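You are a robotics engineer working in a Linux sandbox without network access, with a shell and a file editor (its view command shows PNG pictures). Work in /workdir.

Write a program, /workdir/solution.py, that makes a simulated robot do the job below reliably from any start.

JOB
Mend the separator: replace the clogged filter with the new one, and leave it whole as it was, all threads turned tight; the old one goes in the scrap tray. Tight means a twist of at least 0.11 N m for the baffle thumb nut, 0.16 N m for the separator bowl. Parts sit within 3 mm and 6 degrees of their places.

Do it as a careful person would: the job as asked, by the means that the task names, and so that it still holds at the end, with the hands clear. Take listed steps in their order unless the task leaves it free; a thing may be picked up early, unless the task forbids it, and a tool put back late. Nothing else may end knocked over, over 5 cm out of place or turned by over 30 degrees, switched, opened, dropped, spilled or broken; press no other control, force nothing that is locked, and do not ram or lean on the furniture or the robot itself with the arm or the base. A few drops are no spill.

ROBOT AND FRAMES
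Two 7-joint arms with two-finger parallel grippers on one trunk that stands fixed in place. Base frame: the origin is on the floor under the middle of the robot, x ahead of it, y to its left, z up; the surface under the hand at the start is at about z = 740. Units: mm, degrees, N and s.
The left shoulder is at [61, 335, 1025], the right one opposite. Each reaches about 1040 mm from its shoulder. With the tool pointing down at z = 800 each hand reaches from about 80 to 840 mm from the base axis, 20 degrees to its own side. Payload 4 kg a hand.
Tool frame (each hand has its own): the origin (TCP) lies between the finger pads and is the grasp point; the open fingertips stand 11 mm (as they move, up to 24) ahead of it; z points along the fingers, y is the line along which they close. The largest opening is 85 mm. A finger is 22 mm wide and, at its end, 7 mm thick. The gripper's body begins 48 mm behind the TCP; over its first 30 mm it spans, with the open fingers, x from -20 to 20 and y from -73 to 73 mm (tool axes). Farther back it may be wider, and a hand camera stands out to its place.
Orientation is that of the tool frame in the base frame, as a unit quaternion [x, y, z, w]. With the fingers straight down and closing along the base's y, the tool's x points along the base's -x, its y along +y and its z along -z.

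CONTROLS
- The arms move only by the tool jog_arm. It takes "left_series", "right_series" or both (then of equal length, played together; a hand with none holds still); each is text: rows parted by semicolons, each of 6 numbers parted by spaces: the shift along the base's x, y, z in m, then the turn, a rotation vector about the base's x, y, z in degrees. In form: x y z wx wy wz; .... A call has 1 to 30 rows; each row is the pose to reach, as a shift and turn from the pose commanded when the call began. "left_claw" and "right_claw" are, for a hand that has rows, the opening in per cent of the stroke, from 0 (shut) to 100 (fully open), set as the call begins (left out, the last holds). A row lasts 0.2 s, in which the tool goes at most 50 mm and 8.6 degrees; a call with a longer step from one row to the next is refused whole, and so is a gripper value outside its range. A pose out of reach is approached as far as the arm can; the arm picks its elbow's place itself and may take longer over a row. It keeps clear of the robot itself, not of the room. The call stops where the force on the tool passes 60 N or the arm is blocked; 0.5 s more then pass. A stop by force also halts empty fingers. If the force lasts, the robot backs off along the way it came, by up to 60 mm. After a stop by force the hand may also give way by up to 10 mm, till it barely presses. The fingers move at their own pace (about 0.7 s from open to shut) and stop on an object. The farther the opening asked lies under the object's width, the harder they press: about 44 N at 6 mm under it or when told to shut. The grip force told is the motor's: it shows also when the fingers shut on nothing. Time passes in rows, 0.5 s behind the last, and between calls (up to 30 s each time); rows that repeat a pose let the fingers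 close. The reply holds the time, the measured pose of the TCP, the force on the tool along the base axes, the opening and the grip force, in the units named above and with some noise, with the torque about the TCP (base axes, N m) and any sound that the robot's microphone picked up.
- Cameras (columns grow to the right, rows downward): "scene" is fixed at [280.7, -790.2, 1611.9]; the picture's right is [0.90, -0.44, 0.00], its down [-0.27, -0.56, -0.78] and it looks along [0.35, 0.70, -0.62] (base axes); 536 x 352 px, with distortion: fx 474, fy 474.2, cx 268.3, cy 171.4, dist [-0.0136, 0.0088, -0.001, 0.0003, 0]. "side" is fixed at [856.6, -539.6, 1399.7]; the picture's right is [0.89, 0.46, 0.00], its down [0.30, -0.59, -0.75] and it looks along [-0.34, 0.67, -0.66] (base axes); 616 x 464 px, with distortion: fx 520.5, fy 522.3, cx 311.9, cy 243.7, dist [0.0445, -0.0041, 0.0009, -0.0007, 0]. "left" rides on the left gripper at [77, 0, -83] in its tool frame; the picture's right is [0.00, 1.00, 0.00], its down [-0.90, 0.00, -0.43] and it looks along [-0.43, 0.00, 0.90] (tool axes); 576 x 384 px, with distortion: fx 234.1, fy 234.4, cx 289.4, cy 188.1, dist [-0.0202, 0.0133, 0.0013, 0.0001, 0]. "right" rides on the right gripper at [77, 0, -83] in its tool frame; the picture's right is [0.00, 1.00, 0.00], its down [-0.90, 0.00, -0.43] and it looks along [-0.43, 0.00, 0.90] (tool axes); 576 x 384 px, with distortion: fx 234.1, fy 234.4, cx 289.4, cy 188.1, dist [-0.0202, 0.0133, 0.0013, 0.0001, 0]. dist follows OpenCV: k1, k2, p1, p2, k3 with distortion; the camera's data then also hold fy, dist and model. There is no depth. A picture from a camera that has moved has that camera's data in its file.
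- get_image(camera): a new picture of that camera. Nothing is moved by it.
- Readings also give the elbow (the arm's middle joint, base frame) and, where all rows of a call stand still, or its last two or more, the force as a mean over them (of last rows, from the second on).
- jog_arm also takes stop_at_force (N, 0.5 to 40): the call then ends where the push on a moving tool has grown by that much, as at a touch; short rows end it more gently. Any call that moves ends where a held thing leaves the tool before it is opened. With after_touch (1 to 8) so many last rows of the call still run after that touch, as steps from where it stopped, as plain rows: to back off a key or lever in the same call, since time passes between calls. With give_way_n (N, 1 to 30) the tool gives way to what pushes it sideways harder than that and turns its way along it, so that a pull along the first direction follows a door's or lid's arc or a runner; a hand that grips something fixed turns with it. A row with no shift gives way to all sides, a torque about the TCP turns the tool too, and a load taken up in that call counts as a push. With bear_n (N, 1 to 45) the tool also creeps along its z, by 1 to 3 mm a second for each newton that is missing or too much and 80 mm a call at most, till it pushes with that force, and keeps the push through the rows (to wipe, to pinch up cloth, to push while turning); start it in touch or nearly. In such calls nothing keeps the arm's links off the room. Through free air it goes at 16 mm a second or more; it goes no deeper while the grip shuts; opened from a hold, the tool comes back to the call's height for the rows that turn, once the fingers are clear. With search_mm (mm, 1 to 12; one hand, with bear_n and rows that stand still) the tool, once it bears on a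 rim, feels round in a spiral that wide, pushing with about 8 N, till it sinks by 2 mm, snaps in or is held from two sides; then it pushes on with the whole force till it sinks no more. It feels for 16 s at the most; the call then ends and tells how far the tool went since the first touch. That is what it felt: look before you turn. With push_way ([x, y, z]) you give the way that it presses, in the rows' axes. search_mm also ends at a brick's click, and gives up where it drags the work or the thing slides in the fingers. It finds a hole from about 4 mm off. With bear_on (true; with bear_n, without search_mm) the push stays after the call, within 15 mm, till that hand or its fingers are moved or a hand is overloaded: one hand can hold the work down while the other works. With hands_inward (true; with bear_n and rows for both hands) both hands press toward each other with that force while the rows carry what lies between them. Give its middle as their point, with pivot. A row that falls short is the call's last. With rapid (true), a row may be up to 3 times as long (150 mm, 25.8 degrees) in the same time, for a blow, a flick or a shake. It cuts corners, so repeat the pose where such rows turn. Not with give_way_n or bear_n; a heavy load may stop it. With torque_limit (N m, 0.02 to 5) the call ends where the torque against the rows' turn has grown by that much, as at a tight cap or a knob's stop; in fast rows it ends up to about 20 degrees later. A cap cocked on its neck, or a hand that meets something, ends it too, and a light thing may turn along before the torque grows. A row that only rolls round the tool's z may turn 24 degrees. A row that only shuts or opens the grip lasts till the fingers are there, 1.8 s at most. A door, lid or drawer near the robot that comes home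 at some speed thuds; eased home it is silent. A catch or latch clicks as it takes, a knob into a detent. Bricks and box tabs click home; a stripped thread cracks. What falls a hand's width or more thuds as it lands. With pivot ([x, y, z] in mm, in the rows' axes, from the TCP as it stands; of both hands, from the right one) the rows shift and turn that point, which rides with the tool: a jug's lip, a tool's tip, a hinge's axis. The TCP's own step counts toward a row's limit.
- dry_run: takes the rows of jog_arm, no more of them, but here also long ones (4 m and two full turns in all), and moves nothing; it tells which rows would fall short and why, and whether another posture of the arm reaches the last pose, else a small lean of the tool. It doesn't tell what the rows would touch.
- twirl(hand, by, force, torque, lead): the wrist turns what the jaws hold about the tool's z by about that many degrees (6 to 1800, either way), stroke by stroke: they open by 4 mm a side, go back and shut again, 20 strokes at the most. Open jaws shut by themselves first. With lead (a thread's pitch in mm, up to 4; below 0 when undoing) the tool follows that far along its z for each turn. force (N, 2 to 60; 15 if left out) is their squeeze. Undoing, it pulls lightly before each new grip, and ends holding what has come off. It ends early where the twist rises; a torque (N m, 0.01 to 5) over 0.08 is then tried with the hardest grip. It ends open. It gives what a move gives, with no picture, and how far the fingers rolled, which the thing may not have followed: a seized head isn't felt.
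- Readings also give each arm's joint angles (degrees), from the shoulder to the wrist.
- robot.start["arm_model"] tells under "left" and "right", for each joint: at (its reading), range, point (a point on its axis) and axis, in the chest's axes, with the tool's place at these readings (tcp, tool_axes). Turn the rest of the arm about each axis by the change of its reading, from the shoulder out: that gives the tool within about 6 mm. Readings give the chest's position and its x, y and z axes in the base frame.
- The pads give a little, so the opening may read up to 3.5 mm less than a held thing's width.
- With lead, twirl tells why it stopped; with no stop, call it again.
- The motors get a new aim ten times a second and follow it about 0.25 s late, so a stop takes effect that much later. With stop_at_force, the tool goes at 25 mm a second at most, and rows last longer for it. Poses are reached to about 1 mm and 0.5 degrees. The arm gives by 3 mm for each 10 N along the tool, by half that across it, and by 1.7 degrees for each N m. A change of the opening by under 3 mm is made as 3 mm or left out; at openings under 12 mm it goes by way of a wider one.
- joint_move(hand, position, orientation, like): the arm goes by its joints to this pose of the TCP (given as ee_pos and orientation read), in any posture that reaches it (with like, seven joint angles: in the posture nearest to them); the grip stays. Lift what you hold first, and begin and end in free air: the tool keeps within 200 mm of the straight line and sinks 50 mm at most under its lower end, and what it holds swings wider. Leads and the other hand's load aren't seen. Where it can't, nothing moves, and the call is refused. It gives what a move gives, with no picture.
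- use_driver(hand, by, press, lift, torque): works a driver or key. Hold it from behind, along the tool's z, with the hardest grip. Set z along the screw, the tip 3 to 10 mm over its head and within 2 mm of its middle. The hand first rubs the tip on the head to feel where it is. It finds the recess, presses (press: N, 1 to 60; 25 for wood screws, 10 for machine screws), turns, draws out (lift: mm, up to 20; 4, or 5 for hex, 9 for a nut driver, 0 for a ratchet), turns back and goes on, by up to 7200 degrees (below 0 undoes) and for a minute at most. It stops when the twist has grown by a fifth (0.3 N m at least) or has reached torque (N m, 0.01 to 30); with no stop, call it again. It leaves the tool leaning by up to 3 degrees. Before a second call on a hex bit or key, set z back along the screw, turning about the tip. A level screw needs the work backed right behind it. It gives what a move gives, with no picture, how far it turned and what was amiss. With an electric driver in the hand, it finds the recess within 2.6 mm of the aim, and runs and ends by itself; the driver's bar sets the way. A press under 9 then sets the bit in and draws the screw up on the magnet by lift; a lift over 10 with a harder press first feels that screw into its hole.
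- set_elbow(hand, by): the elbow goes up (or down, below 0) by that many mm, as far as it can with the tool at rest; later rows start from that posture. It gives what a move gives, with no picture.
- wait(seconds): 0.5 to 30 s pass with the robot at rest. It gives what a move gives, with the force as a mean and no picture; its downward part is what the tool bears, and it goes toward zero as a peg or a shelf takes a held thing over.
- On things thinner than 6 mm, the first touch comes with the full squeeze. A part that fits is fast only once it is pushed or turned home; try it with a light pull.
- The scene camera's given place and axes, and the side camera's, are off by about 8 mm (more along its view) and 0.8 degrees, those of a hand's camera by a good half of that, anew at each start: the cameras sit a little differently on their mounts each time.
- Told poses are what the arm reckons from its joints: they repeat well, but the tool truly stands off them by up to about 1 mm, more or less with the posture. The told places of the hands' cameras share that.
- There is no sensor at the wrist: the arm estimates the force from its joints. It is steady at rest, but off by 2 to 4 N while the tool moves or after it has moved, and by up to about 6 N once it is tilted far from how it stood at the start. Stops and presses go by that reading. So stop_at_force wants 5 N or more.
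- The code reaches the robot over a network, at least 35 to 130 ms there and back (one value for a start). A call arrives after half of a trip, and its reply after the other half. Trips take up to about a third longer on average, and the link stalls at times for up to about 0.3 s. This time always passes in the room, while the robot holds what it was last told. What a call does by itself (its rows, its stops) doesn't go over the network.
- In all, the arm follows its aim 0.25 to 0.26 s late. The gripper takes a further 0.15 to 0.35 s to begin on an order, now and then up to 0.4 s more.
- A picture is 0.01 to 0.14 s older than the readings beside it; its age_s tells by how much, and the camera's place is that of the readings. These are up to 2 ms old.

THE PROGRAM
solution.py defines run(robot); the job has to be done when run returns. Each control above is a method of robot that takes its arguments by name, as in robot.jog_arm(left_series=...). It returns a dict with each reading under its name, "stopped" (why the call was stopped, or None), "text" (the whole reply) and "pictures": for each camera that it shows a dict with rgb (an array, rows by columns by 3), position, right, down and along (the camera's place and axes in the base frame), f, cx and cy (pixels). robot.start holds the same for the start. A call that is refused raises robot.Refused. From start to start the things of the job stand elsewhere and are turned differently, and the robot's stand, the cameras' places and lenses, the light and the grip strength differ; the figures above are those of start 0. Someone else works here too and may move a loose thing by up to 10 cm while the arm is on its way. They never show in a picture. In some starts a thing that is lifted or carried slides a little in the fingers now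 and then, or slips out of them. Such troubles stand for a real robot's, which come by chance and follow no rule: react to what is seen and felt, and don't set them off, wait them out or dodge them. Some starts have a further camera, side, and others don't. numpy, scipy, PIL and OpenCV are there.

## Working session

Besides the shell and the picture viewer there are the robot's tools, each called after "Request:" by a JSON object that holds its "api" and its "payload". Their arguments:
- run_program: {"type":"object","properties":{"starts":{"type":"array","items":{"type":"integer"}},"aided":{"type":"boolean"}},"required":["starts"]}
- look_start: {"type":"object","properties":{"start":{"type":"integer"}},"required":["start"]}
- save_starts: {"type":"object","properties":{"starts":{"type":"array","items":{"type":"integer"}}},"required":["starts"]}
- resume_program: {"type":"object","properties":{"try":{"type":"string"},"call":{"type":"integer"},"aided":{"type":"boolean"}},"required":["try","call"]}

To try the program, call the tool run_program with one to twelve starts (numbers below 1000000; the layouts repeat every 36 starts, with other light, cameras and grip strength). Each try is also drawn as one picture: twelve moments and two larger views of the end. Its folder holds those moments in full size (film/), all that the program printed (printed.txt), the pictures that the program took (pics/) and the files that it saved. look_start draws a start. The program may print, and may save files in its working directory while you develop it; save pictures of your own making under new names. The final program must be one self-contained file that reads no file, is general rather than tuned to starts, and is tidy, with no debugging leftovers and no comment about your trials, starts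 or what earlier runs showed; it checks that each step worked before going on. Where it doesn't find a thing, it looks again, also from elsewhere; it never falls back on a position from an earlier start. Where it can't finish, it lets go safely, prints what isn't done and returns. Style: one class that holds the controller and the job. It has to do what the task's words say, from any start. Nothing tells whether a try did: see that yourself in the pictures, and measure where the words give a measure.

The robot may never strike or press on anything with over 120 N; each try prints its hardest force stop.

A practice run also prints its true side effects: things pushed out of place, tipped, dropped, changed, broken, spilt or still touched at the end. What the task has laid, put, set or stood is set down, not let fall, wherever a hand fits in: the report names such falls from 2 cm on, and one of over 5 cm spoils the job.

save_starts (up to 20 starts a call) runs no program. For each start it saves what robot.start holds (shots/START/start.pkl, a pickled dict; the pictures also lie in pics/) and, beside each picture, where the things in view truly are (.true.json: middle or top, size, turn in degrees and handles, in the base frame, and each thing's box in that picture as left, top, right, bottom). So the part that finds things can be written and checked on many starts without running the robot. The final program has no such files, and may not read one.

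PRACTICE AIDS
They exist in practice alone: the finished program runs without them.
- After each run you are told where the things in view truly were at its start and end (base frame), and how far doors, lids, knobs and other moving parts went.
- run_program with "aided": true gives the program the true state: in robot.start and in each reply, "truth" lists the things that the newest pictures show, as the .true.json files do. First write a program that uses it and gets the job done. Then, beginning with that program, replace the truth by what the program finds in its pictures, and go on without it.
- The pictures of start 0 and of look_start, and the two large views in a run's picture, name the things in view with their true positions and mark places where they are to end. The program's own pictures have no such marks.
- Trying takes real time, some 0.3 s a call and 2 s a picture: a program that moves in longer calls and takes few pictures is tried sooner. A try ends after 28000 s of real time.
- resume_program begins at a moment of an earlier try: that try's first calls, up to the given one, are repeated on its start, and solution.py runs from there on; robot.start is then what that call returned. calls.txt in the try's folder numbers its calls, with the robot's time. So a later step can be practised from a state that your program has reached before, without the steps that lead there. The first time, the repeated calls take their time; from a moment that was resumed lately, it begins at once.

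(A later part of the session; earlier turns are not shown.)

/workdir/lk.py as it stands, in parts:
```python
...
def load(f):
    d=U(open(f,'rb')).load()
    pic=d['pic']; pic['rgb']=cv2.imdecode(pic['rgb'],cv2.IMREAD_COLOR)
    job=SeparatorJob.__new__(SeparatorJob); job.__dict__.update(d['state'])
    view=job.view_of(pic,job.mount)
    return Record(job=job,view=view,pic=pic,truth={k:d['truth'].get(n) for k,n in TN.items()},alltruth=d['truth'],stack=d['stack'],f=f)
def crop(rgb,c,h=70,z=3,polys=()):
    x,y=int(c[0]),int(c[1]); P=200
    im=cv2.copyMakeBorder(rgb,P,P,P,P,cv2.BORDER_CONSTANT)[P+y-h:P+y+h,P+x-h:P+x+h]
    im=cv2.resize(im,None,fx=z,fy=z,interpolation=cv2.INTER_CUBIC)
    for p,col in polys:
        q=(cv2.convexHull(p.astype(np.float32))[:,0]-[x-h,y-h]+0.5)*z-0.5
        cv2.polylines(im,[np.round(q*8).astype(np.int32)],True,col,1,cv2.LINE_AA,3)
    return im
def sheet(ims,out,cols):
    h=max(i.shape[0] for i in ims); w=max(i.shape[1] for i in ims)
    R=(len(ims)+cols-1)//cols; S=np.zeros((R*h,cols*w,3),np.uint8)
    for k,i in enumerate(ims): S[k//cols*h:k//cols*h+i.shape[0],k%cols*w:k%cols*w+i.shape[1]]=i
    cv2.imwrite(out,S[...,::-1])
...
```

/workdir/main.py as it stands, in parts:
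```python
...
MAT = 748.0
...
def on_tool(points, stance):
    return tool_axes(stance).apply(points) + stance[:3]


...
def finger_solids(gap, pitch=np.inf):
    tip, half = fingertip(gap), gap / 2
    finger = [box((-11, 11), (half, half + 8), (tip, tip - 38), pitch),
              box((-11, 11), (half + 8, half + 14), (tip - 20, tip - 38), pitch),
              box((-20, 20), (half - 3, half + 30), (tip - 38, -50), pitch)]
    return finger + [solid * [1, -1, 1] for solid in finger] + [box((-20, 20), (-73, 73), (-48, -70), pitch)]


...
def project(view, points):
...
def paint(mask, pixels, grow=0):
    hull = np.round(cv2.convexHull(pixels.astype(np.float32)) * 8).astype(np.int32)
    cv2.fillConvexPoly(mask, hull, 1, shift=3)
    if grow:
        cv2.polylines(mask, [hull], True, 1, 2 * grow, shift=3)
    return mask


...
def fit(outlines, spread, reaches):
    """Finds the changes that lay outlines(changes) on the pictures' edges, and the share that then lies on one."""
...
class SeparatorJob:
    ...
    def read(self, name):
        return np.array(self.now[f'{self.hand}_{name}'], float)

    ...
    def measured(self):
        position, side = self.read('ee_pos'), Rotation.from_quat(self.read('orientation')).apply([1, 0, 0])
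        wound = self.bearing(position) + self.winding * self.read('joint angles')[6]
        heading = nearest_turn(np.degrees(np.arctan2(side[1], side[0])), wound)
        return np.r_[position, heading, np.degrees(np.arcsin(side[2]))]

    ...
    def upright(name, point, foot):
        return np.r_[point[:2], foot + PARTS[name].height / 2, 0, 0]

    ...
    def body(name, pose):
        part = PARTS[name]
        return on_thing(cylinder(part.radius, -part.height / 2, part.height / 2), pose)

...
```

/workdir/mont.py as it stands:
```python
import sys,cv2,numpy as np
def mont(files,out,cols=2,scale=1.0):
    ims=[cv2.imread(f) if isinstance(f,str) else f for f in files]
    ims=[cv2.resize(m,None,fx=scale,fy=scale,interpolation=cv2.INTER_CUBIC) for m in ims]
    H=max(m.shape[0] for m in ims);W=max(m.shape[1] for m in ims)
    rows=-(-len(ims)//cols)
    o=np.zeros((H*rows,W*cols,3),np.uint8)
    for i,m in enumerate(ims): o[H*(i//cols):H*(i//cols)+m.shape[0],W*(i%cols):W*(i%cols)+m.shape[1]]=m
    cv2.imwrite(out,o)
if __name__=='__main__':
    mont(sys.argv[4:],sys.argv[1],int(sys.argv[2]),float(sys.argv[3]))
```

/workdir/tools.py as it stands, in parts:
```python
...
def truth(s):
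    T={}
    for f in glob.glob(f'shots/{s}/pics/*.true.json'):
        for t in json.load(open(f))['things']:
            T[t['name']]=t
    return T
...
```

```bash
cd /workdir; python3 - <<'E'
from lk import *
import collections
R=collections.defaultdict(list); ims=[]; ims2=[]
for f in sorted(glob.glob('runs/01[78]_start*/look*.pkl')):
    d=load(f); j=d.job; v=d.view
    if 'scrap' in d.stack[-2:] and not j.held or d.stack[-1]=='scrap' and not j.held: ims.append(cv2.resize(d.pic['rgb'],None,fx=.65,fy=.65))
    if j.block is None or j.held: continue
    if d.stack[-1] in('run','tighten') : ims2.append(crop(d.pic['rgb'],project(v,np.r_[j.head[:2],810][None])[0],60,1.56))
    m=np.zeros(v.clear.shape,np.uint8)
    for solid in finger_solids(float(j.read('finger_gap'))): paint(m,project(v,on_tool(solid,j.measured())),3)
    mat=v.blueness>0.15
    if mat.sum()<2000: continue
    mb=np.median(v.blueness[mat]); mg=np.median(v.rgb[...,1][mat])
    for n,t in d.truth.items():
        if t and t['centre'][2]<790 and t['tilt']<5 and n!='old filter':
            px=project(v,j.body(n,j.upright(n,np.array(t['centre']),MAT)))
            ins=cv2.erode(paint(np.zeros(m.shape,np.uint8),px),np.ones((3,3)))>0
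            if ins.sum()>30 and not (ins&(m>0)).any() and px.min()>5 and px[:,0].max()<570 and px[:,1].max()<380:
                R[(f.split('/')[1],n)].append((mb,np.median(v.blueness[ins]),np.percentile(v.rgb[...,0][ins],80)/mg))
for k,v in sorted(R.items(),key=lambda x:x[0][::-1]):
    v=np.array(v); 
    if k[1]!='bowl' or k[0][:3]=='017': print(k,len(v),'mat',v[:,0].min().round(2),v[:,0].max().round(2),'part',v[:,1].min().round(2),v[:,1].max().round(2),'bright',v[:,2].min().round(2),v[:,2].max().round(2))
sheet(ims[:4]+[np.hstack(ims2[k:k+2]) for k in range(0,len(ims2)-1,2)][:8],'pics/fit.png',4)
E
grep -h -A3 "dry_run" runs/*/printed.txt | cut -c1-300 | head
```

```text
('017_start0', 'bowl') 6 mat 0.31 0.31 part 0.04 0.08 bright 1.12 1.29
('017_start1', 'bowl') 1 mat 0.32 0.32 part -0.03 -0.03 bright 1.63 1.63
('017_start2', 'bowl') 1 mat 0.27 0.27 part 0.03 0.03 bright 1.31 1.31
('017_start3', 'bowl') 2 mat 0.31 0.31 part 0.06 0.08 bright 1.11 1.24
('017_start4', 'bowl') 4 mat 0.34 0.34 part 0.08 0.11 bright 1.2 1.23
('017_start6', 'bowl') 12 mat 0.36 0.36 part 0.1 0.13 bright 1.23 1.25
('017_start7', 'bowl') 4 mat 0.31 0.31 part 0.03 0.07 bright 1.3 1.34
('017_start0', 'new filter') 8 mat 0.31 0.32 part -0.08 0.02 bright 1.15 2.09
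('017_start1', 'new filter') 6 mat 0.32 0.32 part -0.04 -0.0 bright 1.74 2.07
('017_start2', 'new filter') 4 mat 0.27 0.27 part -0.11 -0.03 bright 1.04 2.37
('017_start3', 'new filter') 3 mat 0.31 0.31 part -0.07 -0.02 bright 1.11 2.22
('017_start4', 'new filter') 7 mat 0.33 0.34 part -0.04 -0.0 bright 1.17 2.44
('017_start5', 'new filter') 5 mat 0.32 0.33 part -0.03 0.0 bright 1.86 2.5
('017_start6', 'new filter') 3 mat 0.35 0.36 part -0.02 0.01 bright 1.02 2.27
('017_start7', 'new filter') 8 mat 0.3 0.31 part -0.08 -0.05 bright 1.34 2.61
('018_start0', 'new filter') 14 mat 0.3 0.32 part -0.07 0.02 bright 1.14 2.09
('018_start10', 'new filter') 10 mat 0.23 0.25 part -0.14 -0.09 bright 1.51 2.78
('018_start11', 'new filter') 9 mat 0.26 0.27 part -0.11 -0.03 bright 1.31 2.44
('018_start12', 'new filter') 12 mat 0.31 0.32 part -0.06 -0.01 bright 1.38 2.42
('018_start13', 'new filter') 11 mat 0.34 0.35 part -0.03 0.04 bright 1.19 2.5
('018_start14', 'new filter') 10 mat 0.28 0.3 part -0.11 -0.03 bright 1.32 2.67
('018_start8', 'new filter') 11 mat 0.3 0.31 part -0.06 -0.02 bright 1.49 2.12
('018_start9', 'new filter') 13 mat 0.3 0.31 part -0.07 -0.01 bright 1.36 2.79
('017_start0', 'nut') 4 mat 0.3 0.31 part -0.27 -0.02 bright 0.66 0.94
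('017_start1', 'nut') 2 mat 0.32 0.32 part -0.02 -0.02 bright 0.43 0.54
('017_start2', 'nut') 4 mat 0.26 0.27 part -0.1 -0.07 bright 0.36 0.91
('017_start3', 'nut') 3 mat 0.3 0.31 part -0.04 -0.02 bright 0.54 0.89
('017_start4', 'nut') 4 mat 0.33 0.34 part -0.02 0.01 bright 0.31 0.84
('017_start6', 'nut') 3 mat 0.35 0.36 part -0.01 0.03 bright 0.21 0.88
('017_start7', 'nut') 5 mat 0.3 0.31 part -0.05 -0.03 bright 0.5 0.92
```

View /workdir/pics/fit.png

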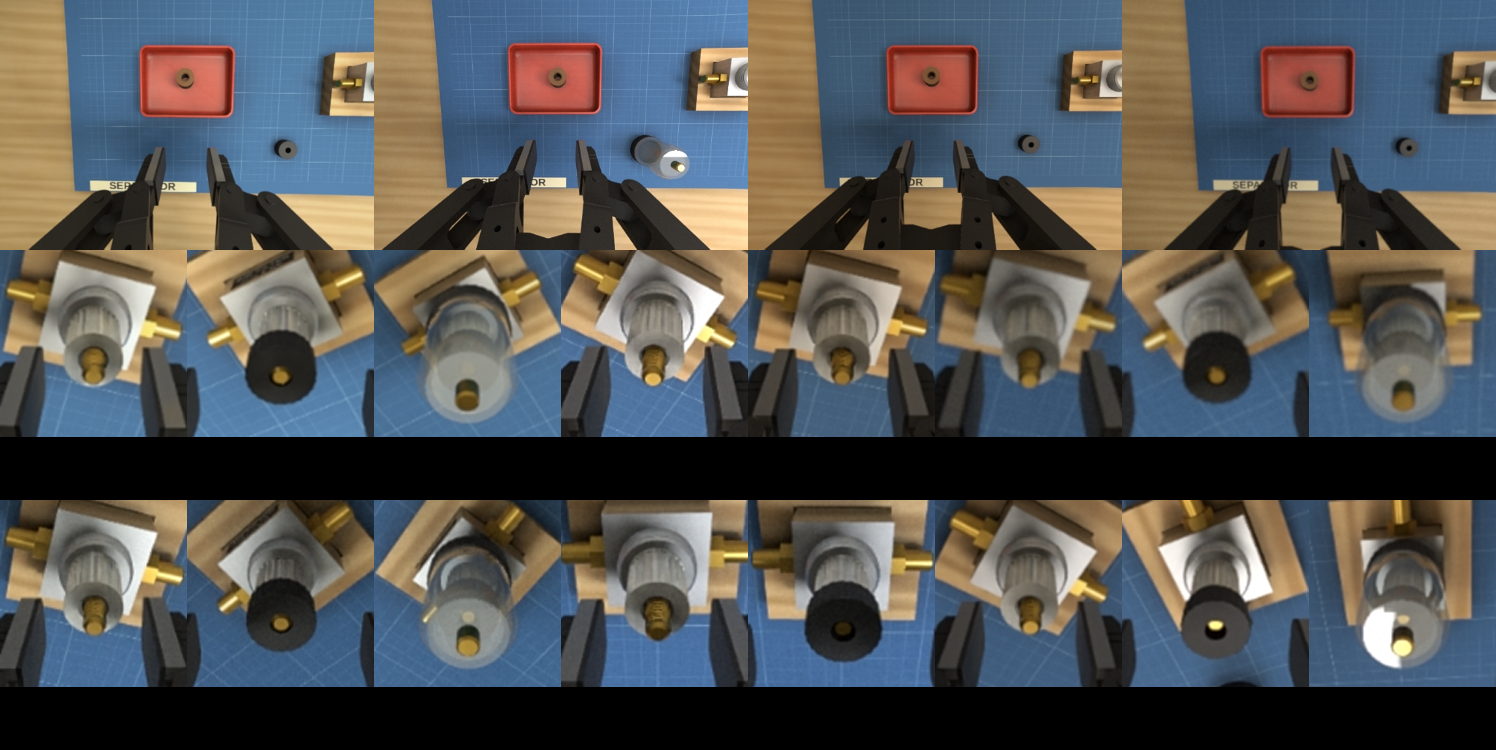

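```bash
cd /workdir; ls -la; wc -l main.py dbg.py; cat main.py
```

```text
total 180
drwxr-xr-x  7 agent agent  4096 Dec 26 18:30 .
drwxr-xr-x 22 root  root   4096 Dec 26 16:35 ..
-rw-r--r--  1 agent agent  3053 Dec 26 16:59 base.py
-rw-r--r--  1 agent agent  3760 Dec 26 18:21 dbg.py
drwxr-xr-x  2 agent agent  4096 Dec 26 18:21 dev
-rw-r--r--  1 agent agent   646 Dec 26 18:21 e_carry.py
-rw-r--r--  1 agent agent  1242 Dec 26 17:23 exp.py
-rw-r--r--  1 agent agent   266 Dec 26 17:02 flt.sh
-rw-r--r--  1 agent agent   669 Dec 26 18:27 holds.py
-rwxr-xr-x  1 agent agent   367 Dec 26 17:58 lg.sh
-rw-r--r--  1 agent agent  1579 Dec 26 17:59 lk.py
-rw-r--r--  1 agent agent 48115 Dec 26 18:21 main.py
-rw-r--r--  1 agent agent   582 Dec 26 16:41 mont.py
drwxr-xr-x  2 agent agent  4096 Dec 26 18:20 pics
drwxr-xr-x 52 agent agent  4096 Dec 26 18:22 runs
drwxr-xr-x 42 agent agent  4096 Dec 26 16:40 shots
-rw-r--r--  1 agent agent 52521 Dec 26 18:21 solution.py
drwxr-xr-x  3 agent agent  4096 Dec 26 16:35 start0
-rw-r--r--  1 agent agent   839 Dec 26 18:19 t5.py
-rw-r--r--  1 agent agent  1982 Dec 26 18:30 t6.py
-rw-r--r--  1 agent agent  1201 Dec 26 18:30 t7.py
-rw-r--r--  1 agent agent   273 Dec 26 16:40 tools.py
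  983 main.py
   60 dbg.py
 1043 total
"""Replaces the clogged filter of an air separator and screws the separator together again.

Units are mm, degrees, N and N m, in the base frame.
A stance of the hand is (x, y, z, heading, tilt): the heading is the direction of the hand's camera
side, and the tilt raises that side. A pose of a thing is (x, y, z, heading, lean): its middle, and
how far its axis leans from upright toward the heading.
"""
from types import SimpleNamespace as Record

import cv2
import numpy as np
from scipy.optimize import least_squares
from scipy.spatial.transform import Rotation

# Heights of the work place and of the separator's head in its block.
MAT = 748.0
TRAY_FLOOR, TRAY_RIM = MAT + 4, MAT + 22
BLOCK_TOP, PORT_AXIS, HEAD_TOP, BOSS_TOP, STUD_TOP = MAT + 16, MAT + 26, MAT + 36, MAT + 46, MAT + 84

# The arm: from the TCP back to the wrist, the longest stretch to the wrist, the last joint's range.
WRIST, STRETCH, ROLL_LIMIT = 309.5, 733.0, 166.0
CAMERA = np.array([77.0, 0.0, -83.0])
FULL_GAP, STROKE = 85.0, 280.0

UP = np.array([0.0, 0.0, 1.0, 0.0, 0.0])
RED, BLUE = 0, 2


def cylinder(radius, low, high):
    angle = np.linspace(0, 2 * np.pi, 32, endpoint=False)
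    rim = radius * np.c_[np.cos(angle), np.sin(angle)]
    return np.vstack([np.c_[rim, np.full(32, z)] for z in (low, high)])


def box(x, y, z, pitch=np.inf):
    """Points that fill a box at the given pitch; without one, its corners."""
    axes = [np.linspace(a, b, max(2, int(np.ceil(abs(b - a) / pitch)) + 1)) for a, b in (x, y, z)]
    return np.stack(np.meshgrid(*axes), -1).reshape(-1, 3)


# An outline is (points of a convex solid, colour channel, +1 if the solid is the brighter side).
BLOCK_FACE = (box((-40.1, 40.1), (-40.1, 40.1), (0, 0)), RED, 1)
HEAD_FACE = (box((-22, 22), (-22, 22), (0, 0)), BLUE, 1)
PORTS = [(cylinder(5, 30 * side, 43 * side)[:, ::-1] + [0, 0, PORT_AXIS - HEAD_TOP], BLUE, -1) for side in (1, -1)]
NIPPLE = (cylinder(4.5, 26.9, 35.1), BLUE, -1)

# seat: height of the foot when in place; rest: when only laid on; grip: of the pads' hold over the foot.
PARTS = {
    'bowl': Record(radius=21.5, width=40, height=70.5, grip=21, seat=HEAD_TOP, rest=HEAD_TOP + 4.3,
                   pitch=1.5, turns=3.4, tight=0.16, pinch=10,
                   outlines=[(cylinder(21.5, -35.2, -22.2), BLUE, -1), NIPPLE]),
    'nut': Record(radius=13, width=26, height=12, grip=9.5, seat=STUD_TOP - 12, rest=STUD_TOP - 4.5,
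                  pitch=1.25, turns=6.1, tight=0.11, pinch=10, outlines=[(cylinder(13, -6, 6), BLUE, -1)]),
    'old filter': Record(radius=11, width=22, height=26, grip=15, seat=BOSS_TOP, rest=BOSS_TOP,
                         outlines=[(cylinder(11, -13, 13), BLUE, -1)]),
    'new filter': Record(radius=11, width=22, height=26, grip=15, seat=BOSS_TOP, rest=BOSS_TOP,
                         outlines=[(cylinder(11, -13, 13), RED, 1)]),
}


class Trouble(Exception):
    """A step can't be finished."""


class Lost(Exception):
    """The part is no longer between the fingers."""


def nearest_turn(angle, reference):
    return reference + (angle - reference + 180) % 360 - 180


def direction(heading):
    return np.array([np.cos(np.radians(heading)), np.sin(np.radians(heading)), 0, 0, 0])


def tool_axes(stance):
    return Rotation.from_euler('ZYX', [stance[3], -stance[4], 180], degrees=True)


def on_tool(points, stance):
    return tool_axes(stance).apply(points) + stance[:3]


def on_thing(points, pose):
    return Rotation.from_euler('ZY', pose[3:], degrees=True).apply(points) + pose[:3]


def fingertip(gap):
    """How far the fingertips stand ahead of the TCP."""
    return np.sqrt(57.5 ** 2 - (gap / 2 - 5.5) ** 2) - 33


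def finger_solids(gap, pitch=np.inf):
    tip, half = fingertip(gap), gap / 2
    finger = [box((-11, 11), (half, half + 8), (tip, tip - 38), pitch),
              box((-11, 11), (half + 8, half + 14), (tip - 20, tip - 38), pitch),
              box((-20, 20), (half - 3, half + 30), (tip - 38, -50), pitch)]
    return finger + [solid * [1, -1, 1] for solid in finger] + [box((-20, 20), (-73, 73), (-48, -70), pitch)]


def hand_points(gap):
    body = [box((-56, 45), (-45, 45), (-82, -130), 25), box((68, 104), (-15, 15), (-77, -115), 15)]
    return np.vstack(finger_solids(gap, 13) + body)


def project(view, points):
    axes = view.axes @ Rotation.from_rotvec(view.mount[3:], degrees=True).as_matrix()
    local = (points - view.position - view.axes @ view.mount[:3]) @ axes
    x, y = np.clip(local[:, :2] / np.maximum(local[:, 2:], 1), -3, 3).T
    k1, k2, p1, p2, k3 = view.dist
    r = x * x + y * y
    gain = 1 + r * (k1 + r * (k2 + r * k3))
    bent = np.c_[x * gain + 2 * p1 * x * y + p2 * (r + 2 * x * x), y * gain + 2 * p2 * x * y + p1 * (r + 2 * y * y)]
    return bent * view.focal + view.centre


def on_level(view, pixel, height):
    """Where the ray through a pixel meets a level plane."""
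    bent = ((np.asarray(pixel, float) - view.centre) / view.focal).reshape(1, 1, 2)
    axes = view.axes @ Rotation.from_rotvec(view.mount[3:], degrees=True).as_matrix()
    ray = axes @ np.r_[cv2.undistortPoints(bent, np.eye(3), view.dist)[0, 0], 1]
    origin = view.position + view.axes @ view.mount[:3]
    return origin + ray * (height - origin[2]) / min(ray[2], -1e-3)


def sample(image, pixels):
    """The image's values at an array (rows, columns, 2) of pixels; zero outside of it."""
    return cv2.remap(image.astype(np.float32, copy=False), pixels.astype(np.float32), None, cv2.INTER_LINEAR)


def paint(mask, pixels, grow=0):
    hull = np.round(cv2.convexHull(pixels.astype(np.float32)) * 8).astype(np.int32)
    cv2.fillConvexPoly(mask, hull, 1, shift=3)
    if grow:
        cv2.polylines(mask, [hull], True, 1, 2 * grow, shift=3)
    return mask


def contour(pixels):
    """Even steps round the hull of some pixels: the two hull corners of each, its place and normal."""
    first = cv2.convexHull(pixels.astype(np.float32), returnPoints=False)[:, 0]
    second = np.roll(first, -1)
    side = pixels[second] - pixels[first]
    length = np.linalg.norm(side, axis=1) + 1e-9
    end = np.cumsum(length)
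    way = (np.arange(int(np.clip(end[-1] / 1.5, 12, 200))) + 0.5)
    way *= end[-1] / len(way)
    k = np.searchsorted(end, way)
    along = side[k] / length[k, None]
    return first[k], second[k], pixels[second[k]] - along * (end[k] - way)[:, None], along[:, ::-1] * [1, -1]


def contrast(view, points, channel, sign):
    """How well an outline divides the picture, from -1 to 1."""
    _, _, place, normal = contour(project(view, points))
    inner, outer = sample(view.light[channel], np.stack([place - 1.5 * normal, place + 1.5 * normal]))
    return np.clip(sign * 2.5 * (inner - outer) / (inner + outer + 0.004), -1, 1).mean()


def edges(view, pixels, channel, sign, reach):
    """Edge points within reach of an outline, each with its hull corners, and the count looked for."""
    first, second, place, normal = contour(pixels)
    offset = np.arange(-reach - 3, reach + 3.1, 0.5)
    profile = sample(view.light[channel], place[:, None] + offset[:, None] * normal[:, None])
    slope = sign * (profile[:, :-4] - profile[:, 4:])
    step = slope / (profile[:, :-4] + profile[:, 4:] + 0.004)
    offset, row, window = offset[2:-2], np.arange(len(place)), np.arange(-4, 5)
    peak = 4 + np.argmax((slope * np.abs(step) * np.exp(-(offset / reach) ** 2))[:, 4:-4], axis=1)
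    for _ in range(3):
        peak = np.clip(peak + np.sign(slope[row, peak + 1] - slope[row, peak - 1]).astype(int), 4, len(offset) - 5)
    weight = np.maximum(slope[row[:, None], peak[:, None] + window] - 0.35 * slope[row, peak, None], 0) + 1e-9
    found = place + normal * (offset[peak] + 0.5 * (weight @ window) / weight.sum(1))[:, None]
    visible = sample(view.clear, place[None])[0] > 0.9
    good = visible & (step[row, peak] > 0.1)
    return first[good], second[good], found[good], max(visible.sum(), 0.7 * len(place))


def distances(pixels, first, second, found, _):
    side, way = pixels[second] - pixels[first], found - pixels[first]
    return (way[:, 0] * side[:, 1] - way[:, 1] * side[:, 0]) / (np.linalg.norm(side, axis=1) + 1e-9)


def fit(outlines, spread, reaches):
    """Finds the changes that lay outlines(changes) on the pictures' edges, and the share that then lies on one."""
    changes = np.zeros(len(spread))
    for reach in reaches:
        marks = [edges(*outline, reach) for outline in outlines(changes)]

        def misfit(values):
            return np.concatenate([distances(outline[1], *mark) for outline, mark in zip(outlines(values), marks)]
                                  + [values / spread])
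        result = least_squares(misfit, changes, loss='soft_l1' if reach > 3 else 'cauchy', f_scale=reach / 4,
                               ftol=1e-4, max_nfev=20)
        changes = result.x
    return changes, (np.abs(result.fun[:-len(spread)]) < 1).sum() / max(sum(mark[3] for mark in marks), 30)


def fit_pose(view, outlines, pose, freedoms, spread, reaches=(6, 3, 2)):
    """Moves a pose along the given freedoms till its outlines match the view."""
    freedoms = np.array(freedoms, float)
    changes, support = fit(lambda values: [(view, project(view, on_thing(points, pose + values @ freedoms)), *colour)
                                           for points, *colour in outlines], np.array(spread, float), reaches)
    return pose + changes @ freedoms, support


class SeparatorJob:
    """Drives one arm through the job; the other arm stands aside."""

    def __init__(self, robot):
        self.robot = robot
        self.now = robot.start
        self.mount = np.zeros(6)
        self.hand = self.block = self.head = self.tray = None
        self.held = self.hold = None
        self.poses = {}
        self.gap = FULL_GAP
        self.away, self.mat_edge = 0.0, np.inf

    # ---- the arm

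    def read(self, name):
        return np.array(self.now[f'{self.hand}_{name}'], float)

    def use(self, hand):
        model = self.robot.start['arm_model'][hand]
        self.hand = hand
        self.shoulder = np.array(model['point'][1]) + self.robot.start['chest position']
        self.winding = np.sign(model['axis'][6][2])
        self.resync()

    def bearing(self, point):
        return np.degrees(np.arctan2(point[1] - self.shoulder[1], point[0] - self.shoulder[0]))

    def measured(self):
        position, side = self.read('ee_pos'), Rotation.from_quat(self.read('orientation')).apply([1, 0, 0])
        wound = self.bearing(position) + self.winding * self.read('joint angles')[6]
        heading = nearest_turn(np.degrees(np.arctan2(side[1], side[0])), wound)
        return np.r_[position, heading, np.degrees(np.arcsin(side[2]))]

    def resync(self):
        """Counts further rows from where the tool is, not from where it was sent."""
        self.aim, self.aim_axes = self.measured(), Rotation.from_quat(self.read('orientation'))

    def rest(self):
        self.now = self.robot.wait(seconds=0.5)

    def stretch(self, stance):
        return np.linalg.norm(on_tool([0, 0, -WRIST], stance) - self.shoulder)

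    def roll_room(self, way):
        """How far the heading may still turn up (+1) or down (-1)."""
        return ROLL_LIMIT - way * self.winding * self.read('joint angles')[6]

    def follow(self, path, **options):
        """Sends the stances as rows; false if the arm stopped or fell short."""
        for first in range(0, len(path), 24):
            rows, last = [], np.zeros(3)
            for stance in path[first:first + 24]:
                turn = (tool_axes(stance) * self.aim_axes.inv()).as_rotvec(degrees=True)
                if turn @ last < -1000:
                    turn *= 1 - 360 / np.linalg.norm(turn)
                last = turn
                rows.append(' '.join(f'{value:.5f}' for value in np.r_[(stance[:3] - self.aim[:3]) / 1000, turn]))
            self.now = self.robot.jog_arm(**{f'{self.hand}_series': '; '.join(rows)}, **options)
            self.aim, self.aim_axes = np.array(stance), tool_axes(stance)
            if self.now['stopped'] or 'out of reach' in self.now['text']:
                self.resync()
                return False
        return True

    @staticmethod
    def line(start, end, step, spin=7.0):
        way = end - start
        count = int(np.ceil(max(np.linalg.norm(way[:3]) / step, np.linalg.norm(way[3:]) / spin, 1)))
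        return list(np.linspace(start, end, count + 1)[1:])

    def move(self, stance, step=20.0, **options):
        done = self.follow(self.line(self.aim, stance, step), **options)
        self.check_hold()
        return done

    def settle(self, stance, within=0.7):
        """Moves to a stance and corrects till the reading agrees with it."""
        for _ in range(5):
            if np.abs(stance - self.aim).max() > 0.01:
                self.move(stance)
            self.rest()
            self.resync()
            if np.linalg.norm((stance - self.aim)[:2]) < within and abs(stance[2] - self.aim[2]) < 1:
                break

    def roll(self, by, rise=0.0, spin=21.0, **options):
        """Turns the upright tool about the stud's axis."""
        start = self.above_head(*self.aim[2:4])
        self.follow([start] + self.line(start, start + [0, 0, rise, by, 0], 1, spin), **options)

    def lower(self, depth, step=1.5):
        """Goes down till the tool touches something; false if it doesn't within that depth."""
        return not self.move(self.aim - depth * UP, step, stop_at_force=6)

    def set_gap(self, gap):
        self.gap = min(gap, FULL_GAP)
        self.now = self.robot.jog_arm(**{f'{self.hand}_series': '0 0 0 0 0 0',
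                                         f'{self.hand}_claw': 100 * self.gap / FULL_GAP})

    def grips(self, name):
        return abs(self.read('finger_gap') - PARTS[name].width) < 4.5 and self.read('finger_force') > 5
< truncated lines 336-698 >

    def stand(self, stance):
        """Brings the arm to a stance with its elbow up and its wrist unwound."""
        like = [self.winding * self.bearing(stance), 25, 0, 80, 0, 70, self.winding * (stance[3] - self.bearing(stance))]
        self.now = self.robot.joint_move(hand=self.hand, position=list(stance[:3]),
                                         orientation=list(tool_axes(stance).as_quat()), like=like)
        self.resync()

    def overview(self, hand, guess):
        """Puts that hand to work and the other aside; gives the separator's place and the view that showed it."""
        self.use('right' if hand == 'left' else 'left')
        self.stand(np.r_[300, self.shoulder[1], 1150, 0, 0])
        self.use(hand)
        self.stand(np.r_[420, 0.55 * self.shoulder[1], 1080, 0, 0])
        sweep = [self.aim + [ahead, side, 0, 0, 0] for ahead in (150, 300) for side in (0, -0.7 * self.shoulder[1])]
        for point in ([] if guess is None else [guess]) + sweep:
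            self.move(self.overlooking(point, 320), 35)
            view = self.look()
            point = self.spot_block([view])
            if point is not None:
                return point, view
        raise Trouble('the separator was not found')

    def survey(self):
        """Finds the separator, chooses the hand, and learns how its camera sits."""
        guess = self.spot_block([self.view_of(picture, np.zeros(6)) for picture in self.robot.start['pictures'].values()])
        point, overview = self.overview('right', guess)
        if point[1] > 25:
            point, overview = self.overview('left', point)

        shifts = np.mgrid[-9:10:3, -9:10:3, 0:90:6].reshape(3, -1).T
        self.block = max((np.r_[point + [dx, dy, 0], turn, 0] for dx, dy, turn in shifts),
                         key=lambda pose: contrast(overview, on_thing(BLOCK_FACE[0], pose), RED, 1))
        views = [overview]
        self.calibrate(views)
        for side in (70, -70):
            self.move(np.r_[self.block[0] - 50, self.block[1] + side, MAT + 145, self.bearing(point), 5], 35)
            views.append(self.look())
        self.calibrate(views)
        self.move(self.above_head(MAT + 126, self.bearing(point) + 135), 35)
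        self.move(self.above_head(MAT + 90, self.aim[3]))
        views.append(self.look())
        for _ in range(3):
            self.roll(-min(90, self.roll_room(-1)))
            views.append(self.look())
        if self.calibrate(views) < 0.35:
            raise Trouble('the separator was not seen clearly')

        ports = max((self.head + [0, 0, 0, turn, 0] for turn in (0, 90)),
                    key=lambda pose: sum(contrast(view, on_thing(points, pose), *colour)
                                         for view in views for points, *colour in PORTS))
        self.block[3] = self.head[3] = ports[3]
        self.away = ports[3] % 180 - 90
        mat, cells = self.map_of(overview, overview.blueness > 0.15, MAT)
        self.mat_edge = np.percentile((cells[mat > 0.5] - self.block[:3]) @ direction(self.away)[:3], 99.7)
        for name in ('nut', 'old filter'):
            self.poses[name] = self.upright(name, self.head, PARTS[name].seat)
        for view in views[:3]:
            self.note_loose_things(view)

    # ---- handling parts

    def above_head(self, height, heading):
        return np.r_[self.head[:2], height, heading, 0]

    def grip_height(self, name, foot):
        part = PARTS[name]
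        return foot + part.grip + fingertip(part.width) - 8

    def gripping(self, name, pose, heading, tilt):
        """The stance that has the pads on a resting part and the fingertips just off the mat."""
        part = PARTS[name]
        stance = np.r_[0, 0, 0, heading, tilt]
        tip = fingertip(part.width)
        hold = on_thing([0, 0, part.grip - part.height / 2 if pose[4] == 0 else 0], pose)
        stance[:3] = hold - on_tool([0, 0, tip - 8], stance)
        return stance + UP * max(MAT + 1.5 - on_tool([[11, 0, tip], [-11, 0, tip]], stance)[:, 2].min(), 0)

    def plan_grip(self, name):
        part, pose = PARTS[name], self.poses[name]
        if pose[4] == 0:
            stances = [self.gripping(name, pose, heading, tilt) for tilt in (0, 6, -6, 12, -12, 18, -18, 24, 30, 36)
                       for heading in self.headings(pose)]
            return self.best_stance(stances, part.width + 12, name)
        stances = [self.gripping(name, pose, nearest_turn(pose[3] + turn, self.bearing(pose)), tilt)
                   for turn in (0, 180) for tilt in range(-30, 56, 5)]
        return self.best_stance(stances, part.width + 12, name)

    def pick_from_mat(self, name):
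        """Takes a part that stands or lies on the mat; false if it isn't there any more."""
        part = PARTS[name]
        stance = self.plan_grip(name)
        if stance is None:
            raise Trouble(f'the {name} can not be gripped where it is')
        self.set_gap(part.width + 12)
        self.travel(stance + 35 * UP)
        expected = self.poses[name]
        view = self.look()
        pose, support = self.confirm(name, view, expected)
        if support < 0.4 or np.linalg.norm((pose - expected)[:2]) > 6:
            return False
        self.poses[name] = pose
        heading = stance[3] if pose[4] == 0 else stance[3] + (pose[3] - stance[3] + 90) % 180 - 90
        stance = self.gripping(name, pose, heading, stance[4])
        self.settle(np.r_[stance[:2], self.aim[2], stance[3:]])
        if not self.move(stance, 5, stop_at_force=8):
            return False
        self.settle(stance)
        pose, support = self.confirm(name, self.look(), pose)
        if support < 0.3 or np.linalg.norm((pose - self.poses[name])[:2]) > 4:
            return False
        if not self.squeeze(name):
            return False
        self.take(name, pose)
        self.hold.offset[1] = 0
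        self.refit_hold(self.look())
        return True

    def reach_round(self, name, foot):
        """Brings the open fingers round a part on the separator."""
        stance = self.above_head(self.grip_height(name, foot), self.aim[3])
        if abs(self.gap - PARTS[name].width - 12) > 1:
            self.set_gap(PARTS[name].width + 12)
        if np.linalg.norm((stance - self.aim)[:2]) > 2 or abs(self.aim[4]) > 2:
            stance[3] = np.clip(stance[3], self.bearing(stance) - 135, self.bearing(stance) + 135)
            self.travel(stance, 5)
        self.settle(np.r_[stance[:2], self.aim[2], stance[3:]])
        if not self.move(stance, 5, stop_at_force=10) and self.aim[2] > stance[2] + 3:
            raise Trouble(f'the fingers did not get round the {name}')
        self.settle(stance)

    def stroke(self, name, foot, by, **options):
        """Winds the open hand back, grips, and turns a threaded part by up to that much; gives the turn made."""
        part, way = PARTS[name], np.sign(by)
        self.set_gap(part.width + 10)
        self.move(self.above_head(self.grip_height(name, foot), self.aim[3]))
        if self.roll_room(way) < abs(by):
            limit = 140 + way * (self.aim[3] - self.bearing(self.aim))
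            self.roll(-way * max(min(self.roll_room(-way), limit, abs(by) - self.roll_room(way)), 0))
        if not self.squeeze(name, part.pinch):
            raise Trouble(f'the {name} is not on the separator')
        by, heading = way * min(self.roll_room(way), abs(by)), self.aim[3]
        self.roll(by, part.pitch * by / 360 - 0.3, **options)
        return self.aim[3] - heading

    def unscrew(self, name, degrees, foot):
        """Turns a threaded part loose and ends holding it; gives its foot's height."""
        part = PARTS[name]
        while degrees > 1:
            by = self.stroke(name, foot, min(degrees, STROKE))
            foot = min(foot + part.pitch * by / 360, part.rest)
            degrees -= max(by, 20)
        return foot

    def take_off(self, name):
        """Frees a part from the separator and lifts it clear, while the head stays in its block."""
        part, threaded = PARTS[name], name in ('bowl', 'nut')
        foot = self.poses[name][2] - part.height / 2
        degrees = 360 * ((part.rest - foot) / part.pitch + 1.2) if threaded else 0
        self.reach_round(name, foot)
        for _ in range(4):
            if threaded:
                foot = self.unscrew(name, degrees, foot)
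            elif not self.squeeze(name):
                raise Trouble(f'the {name} is not on the separator')
            self.take(name, self.upright(name, self.measured(), foot + 0.5 * threaded))
            self.move(self.aim + 9 * UP, 3)
            if self.head_rise(self.look(), 10) < 4:
                self.move(self.aim + (STUD_TOP + 6 - self.foot()) * UP, 10)
                return
            self.lower(11)
            self.release()
            degrees = 540
        raise Trouble(f'the {name} does not come off')

    def free_spot(self, name):
        """A place on the mat, near the separator, where a part can stand and be gripped again."""
        best, least = None, np.inf
        for distance in range(95, 200, 15):
            for turn in range(0, 360, 15):
                point = self.block + distance * direction(self.away + turn)
                inside = self.mat_edge - 40 - abs(distance * np.cos(np.radians(turn)))
                room = self.gaps(np.r_[point[:2], MAT][None])[0].min() - PARTS[name].radius
                stretch = self.stretch(np.r_[point[:2], MAT + 80, 0, 0])
                cost = distance + 4 * max(55 - room, 0) + 4 * max(stretch - 690, 0) + 0.2 * stretch + 4 * max(-inside, 0)
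                if cost < least:
                    best, least = point, cost
        return best

    def set_down(self, points, floor):
        """Stands the held part at one of the points, as upright as the arm allows, and lets go."""
        name = self.held
        self.refit_hold(self.look())
        tilts = [self.hold.tilt + lean for lean in (0, 6, -6, 12, -12, 18, -18, 24, -24, 32, -32, 40, -40)]
        stances = [self.carrying(point, floor, heading, tilt) for point in points for tilt in tilts
                   for heading in self.headings(point)]
        stance = self.best_stance(stances, PARTS[name].width + 12, None, lambda stance: abs(stance[4] - self.hold.tilt))
        if stance is None:
            raise Trouble(f'there is no way to set the {name} down')
        self.travel(stance)
        return stance

    def land(self, floor):
        self.move(self.aim - (self.foot() - floor - 4) * UP, 4, stop_at_force=7)
        self.lower(self.foot() - floor + 5)
        name = self.held
        self.release()
        self.poses[name] = self.upright(name, self.poses[name], floor)
        self.withdraw(name)

    def withdraw(self, name):
        """Rises till the open fingers are above a part."""
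        lowest = on_tool(hand_points(0), self.aim)[:, 2].min()
        self.move(self.aim + max(self.body(name, self.poses[name])[:, 2].max() + 4 - lowest, 1) * UP)

    def park(self, name):
        self.take_off(name)
        self.set_down([self.free_spot(name)], MAT)
        self.land(MAT)

    def scrap(self, name):
        self.take_off(name)
        self.set_down([self.tray], TRAY_FLOOR)
        self.look()
        self.land(TRAY_FLOOR)
        self.travel(self.overlooking(self.tray, 220))
        self.look()

    def fetch(self, name):
        for _ in range(6):
            if name not in self.poses:
                self.locate(name)
            if self.pick_from_mat(name):
                return
            self.locate(name)
        raise Trouble(f'the {name} could not be picked up')

    def lay_on(self, name):
        """Brings the held part onto the stud or the thread, till it rests there, and lets go."""
        part = PARTS[name]
        stances = [self.carrying(self.head, STUD_TOP + 4, heading, self.hold.tilt) for heading in self.headings(self.head)]
        stance = self.best_stance(stances, part.width + 12)
        if stance is None:
            raise Trouble(f'there is no way to bring the {name} to the separator')
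        self.travel(stance, 5)
        view = self.look()
        self.refind_head(view)
        self.refit_hold(view)
        rim = STUD_TOP if name != 'bowl' else BOSS_TOP
        misses = [np.zeros(5)] + [1.3 * direction(turn) for turn in range(0, 360, 60)]
        misses += [2.4 * direction(turn) for turn in range(30, 390, 30)]
        self.settle(self.carrying(self.head, STUD_TOP + 3, stance[3], self.hold.tilt))
        self.move(self.carrying(self.head, rim + 3, stance[3], self.hold.tilt), 4, stop_at_force=7)
        for miss in misses:
            self.move(self.aim + (rim + 2.5 - self.foot()) * UP)
            self.settle(self.carrying(self.head + miss, rim + 2.5, stance[3], self.hold.tilt), 0.35)
            self.lower(self.foot() - part.rest + 4)
            if self.foot() < part.rest + 2:
                self.release()
                self.poses[name] = self.upright(name, self.head, part.rest)
                return
        raise Trouble(f'the {name} does not go on')

    def twist(self, name, foot):
        """The twist that the part resists: the torque with it gripped, less that with the fingers opened."""
        twists = []
        while len(twists) < 4 and (len(twists) < 2 or np.mean(twists) > 0.1):
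            self.stroke(name, foot, -24, spin=8)
            self.rest()
            loaded = self.read('torque')[2]
            self.set_gap(PARTS[name].width + 10)
            self.rest()
            twists.append(loaded - self.read('torque')[2])
        self.twists = twists
        return np.mean(twists)

    def tighten(self, name):
        part = PARTS[name]
        self.reach_round(name, part.rest)
        turns = 0
        while turns < part.turns + 3:
            foot = max(part.rest - part.pitch * turns, part.seat)
            near = turns > part.turns - 2
            turns -= self.stroke(name, foot, -STROKE, spin=12 if near else 21, torque_limit=0.3) / 360
            if self.now['stopped'] or turns > part.turns - 1:
                if self.twist(name, max(part.rest - part.pitch * turns, part.seat)) > part.tight + 0.15:
                    self.poses[name] = self.upright(name, self.head, part.seat)
                    self.withdraw(name)
                    self.turns = turns
                    self.seen_on_stud(name, self.look())
                    return
                turns += 0.13
        raise Trouble(f'the {name} does not get tight')

    def run(self):
        self.survey()
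        self.park('bowl')
        self.park('nut')
        self.scrap('old filter')
        for name in ('new filter', 'nut', 'bowl'):
            self.fetch(name)
            self.lay_on(name)
            if name != 'new filter':
                self.tighten(name)
            else:
                self.withdraw(name)
                self.seen_on_stud(name, self.look())
        self.travel(self.overlooking(self.block, 320))


def run(robot):
    SeparatorJob(robot).run()
```

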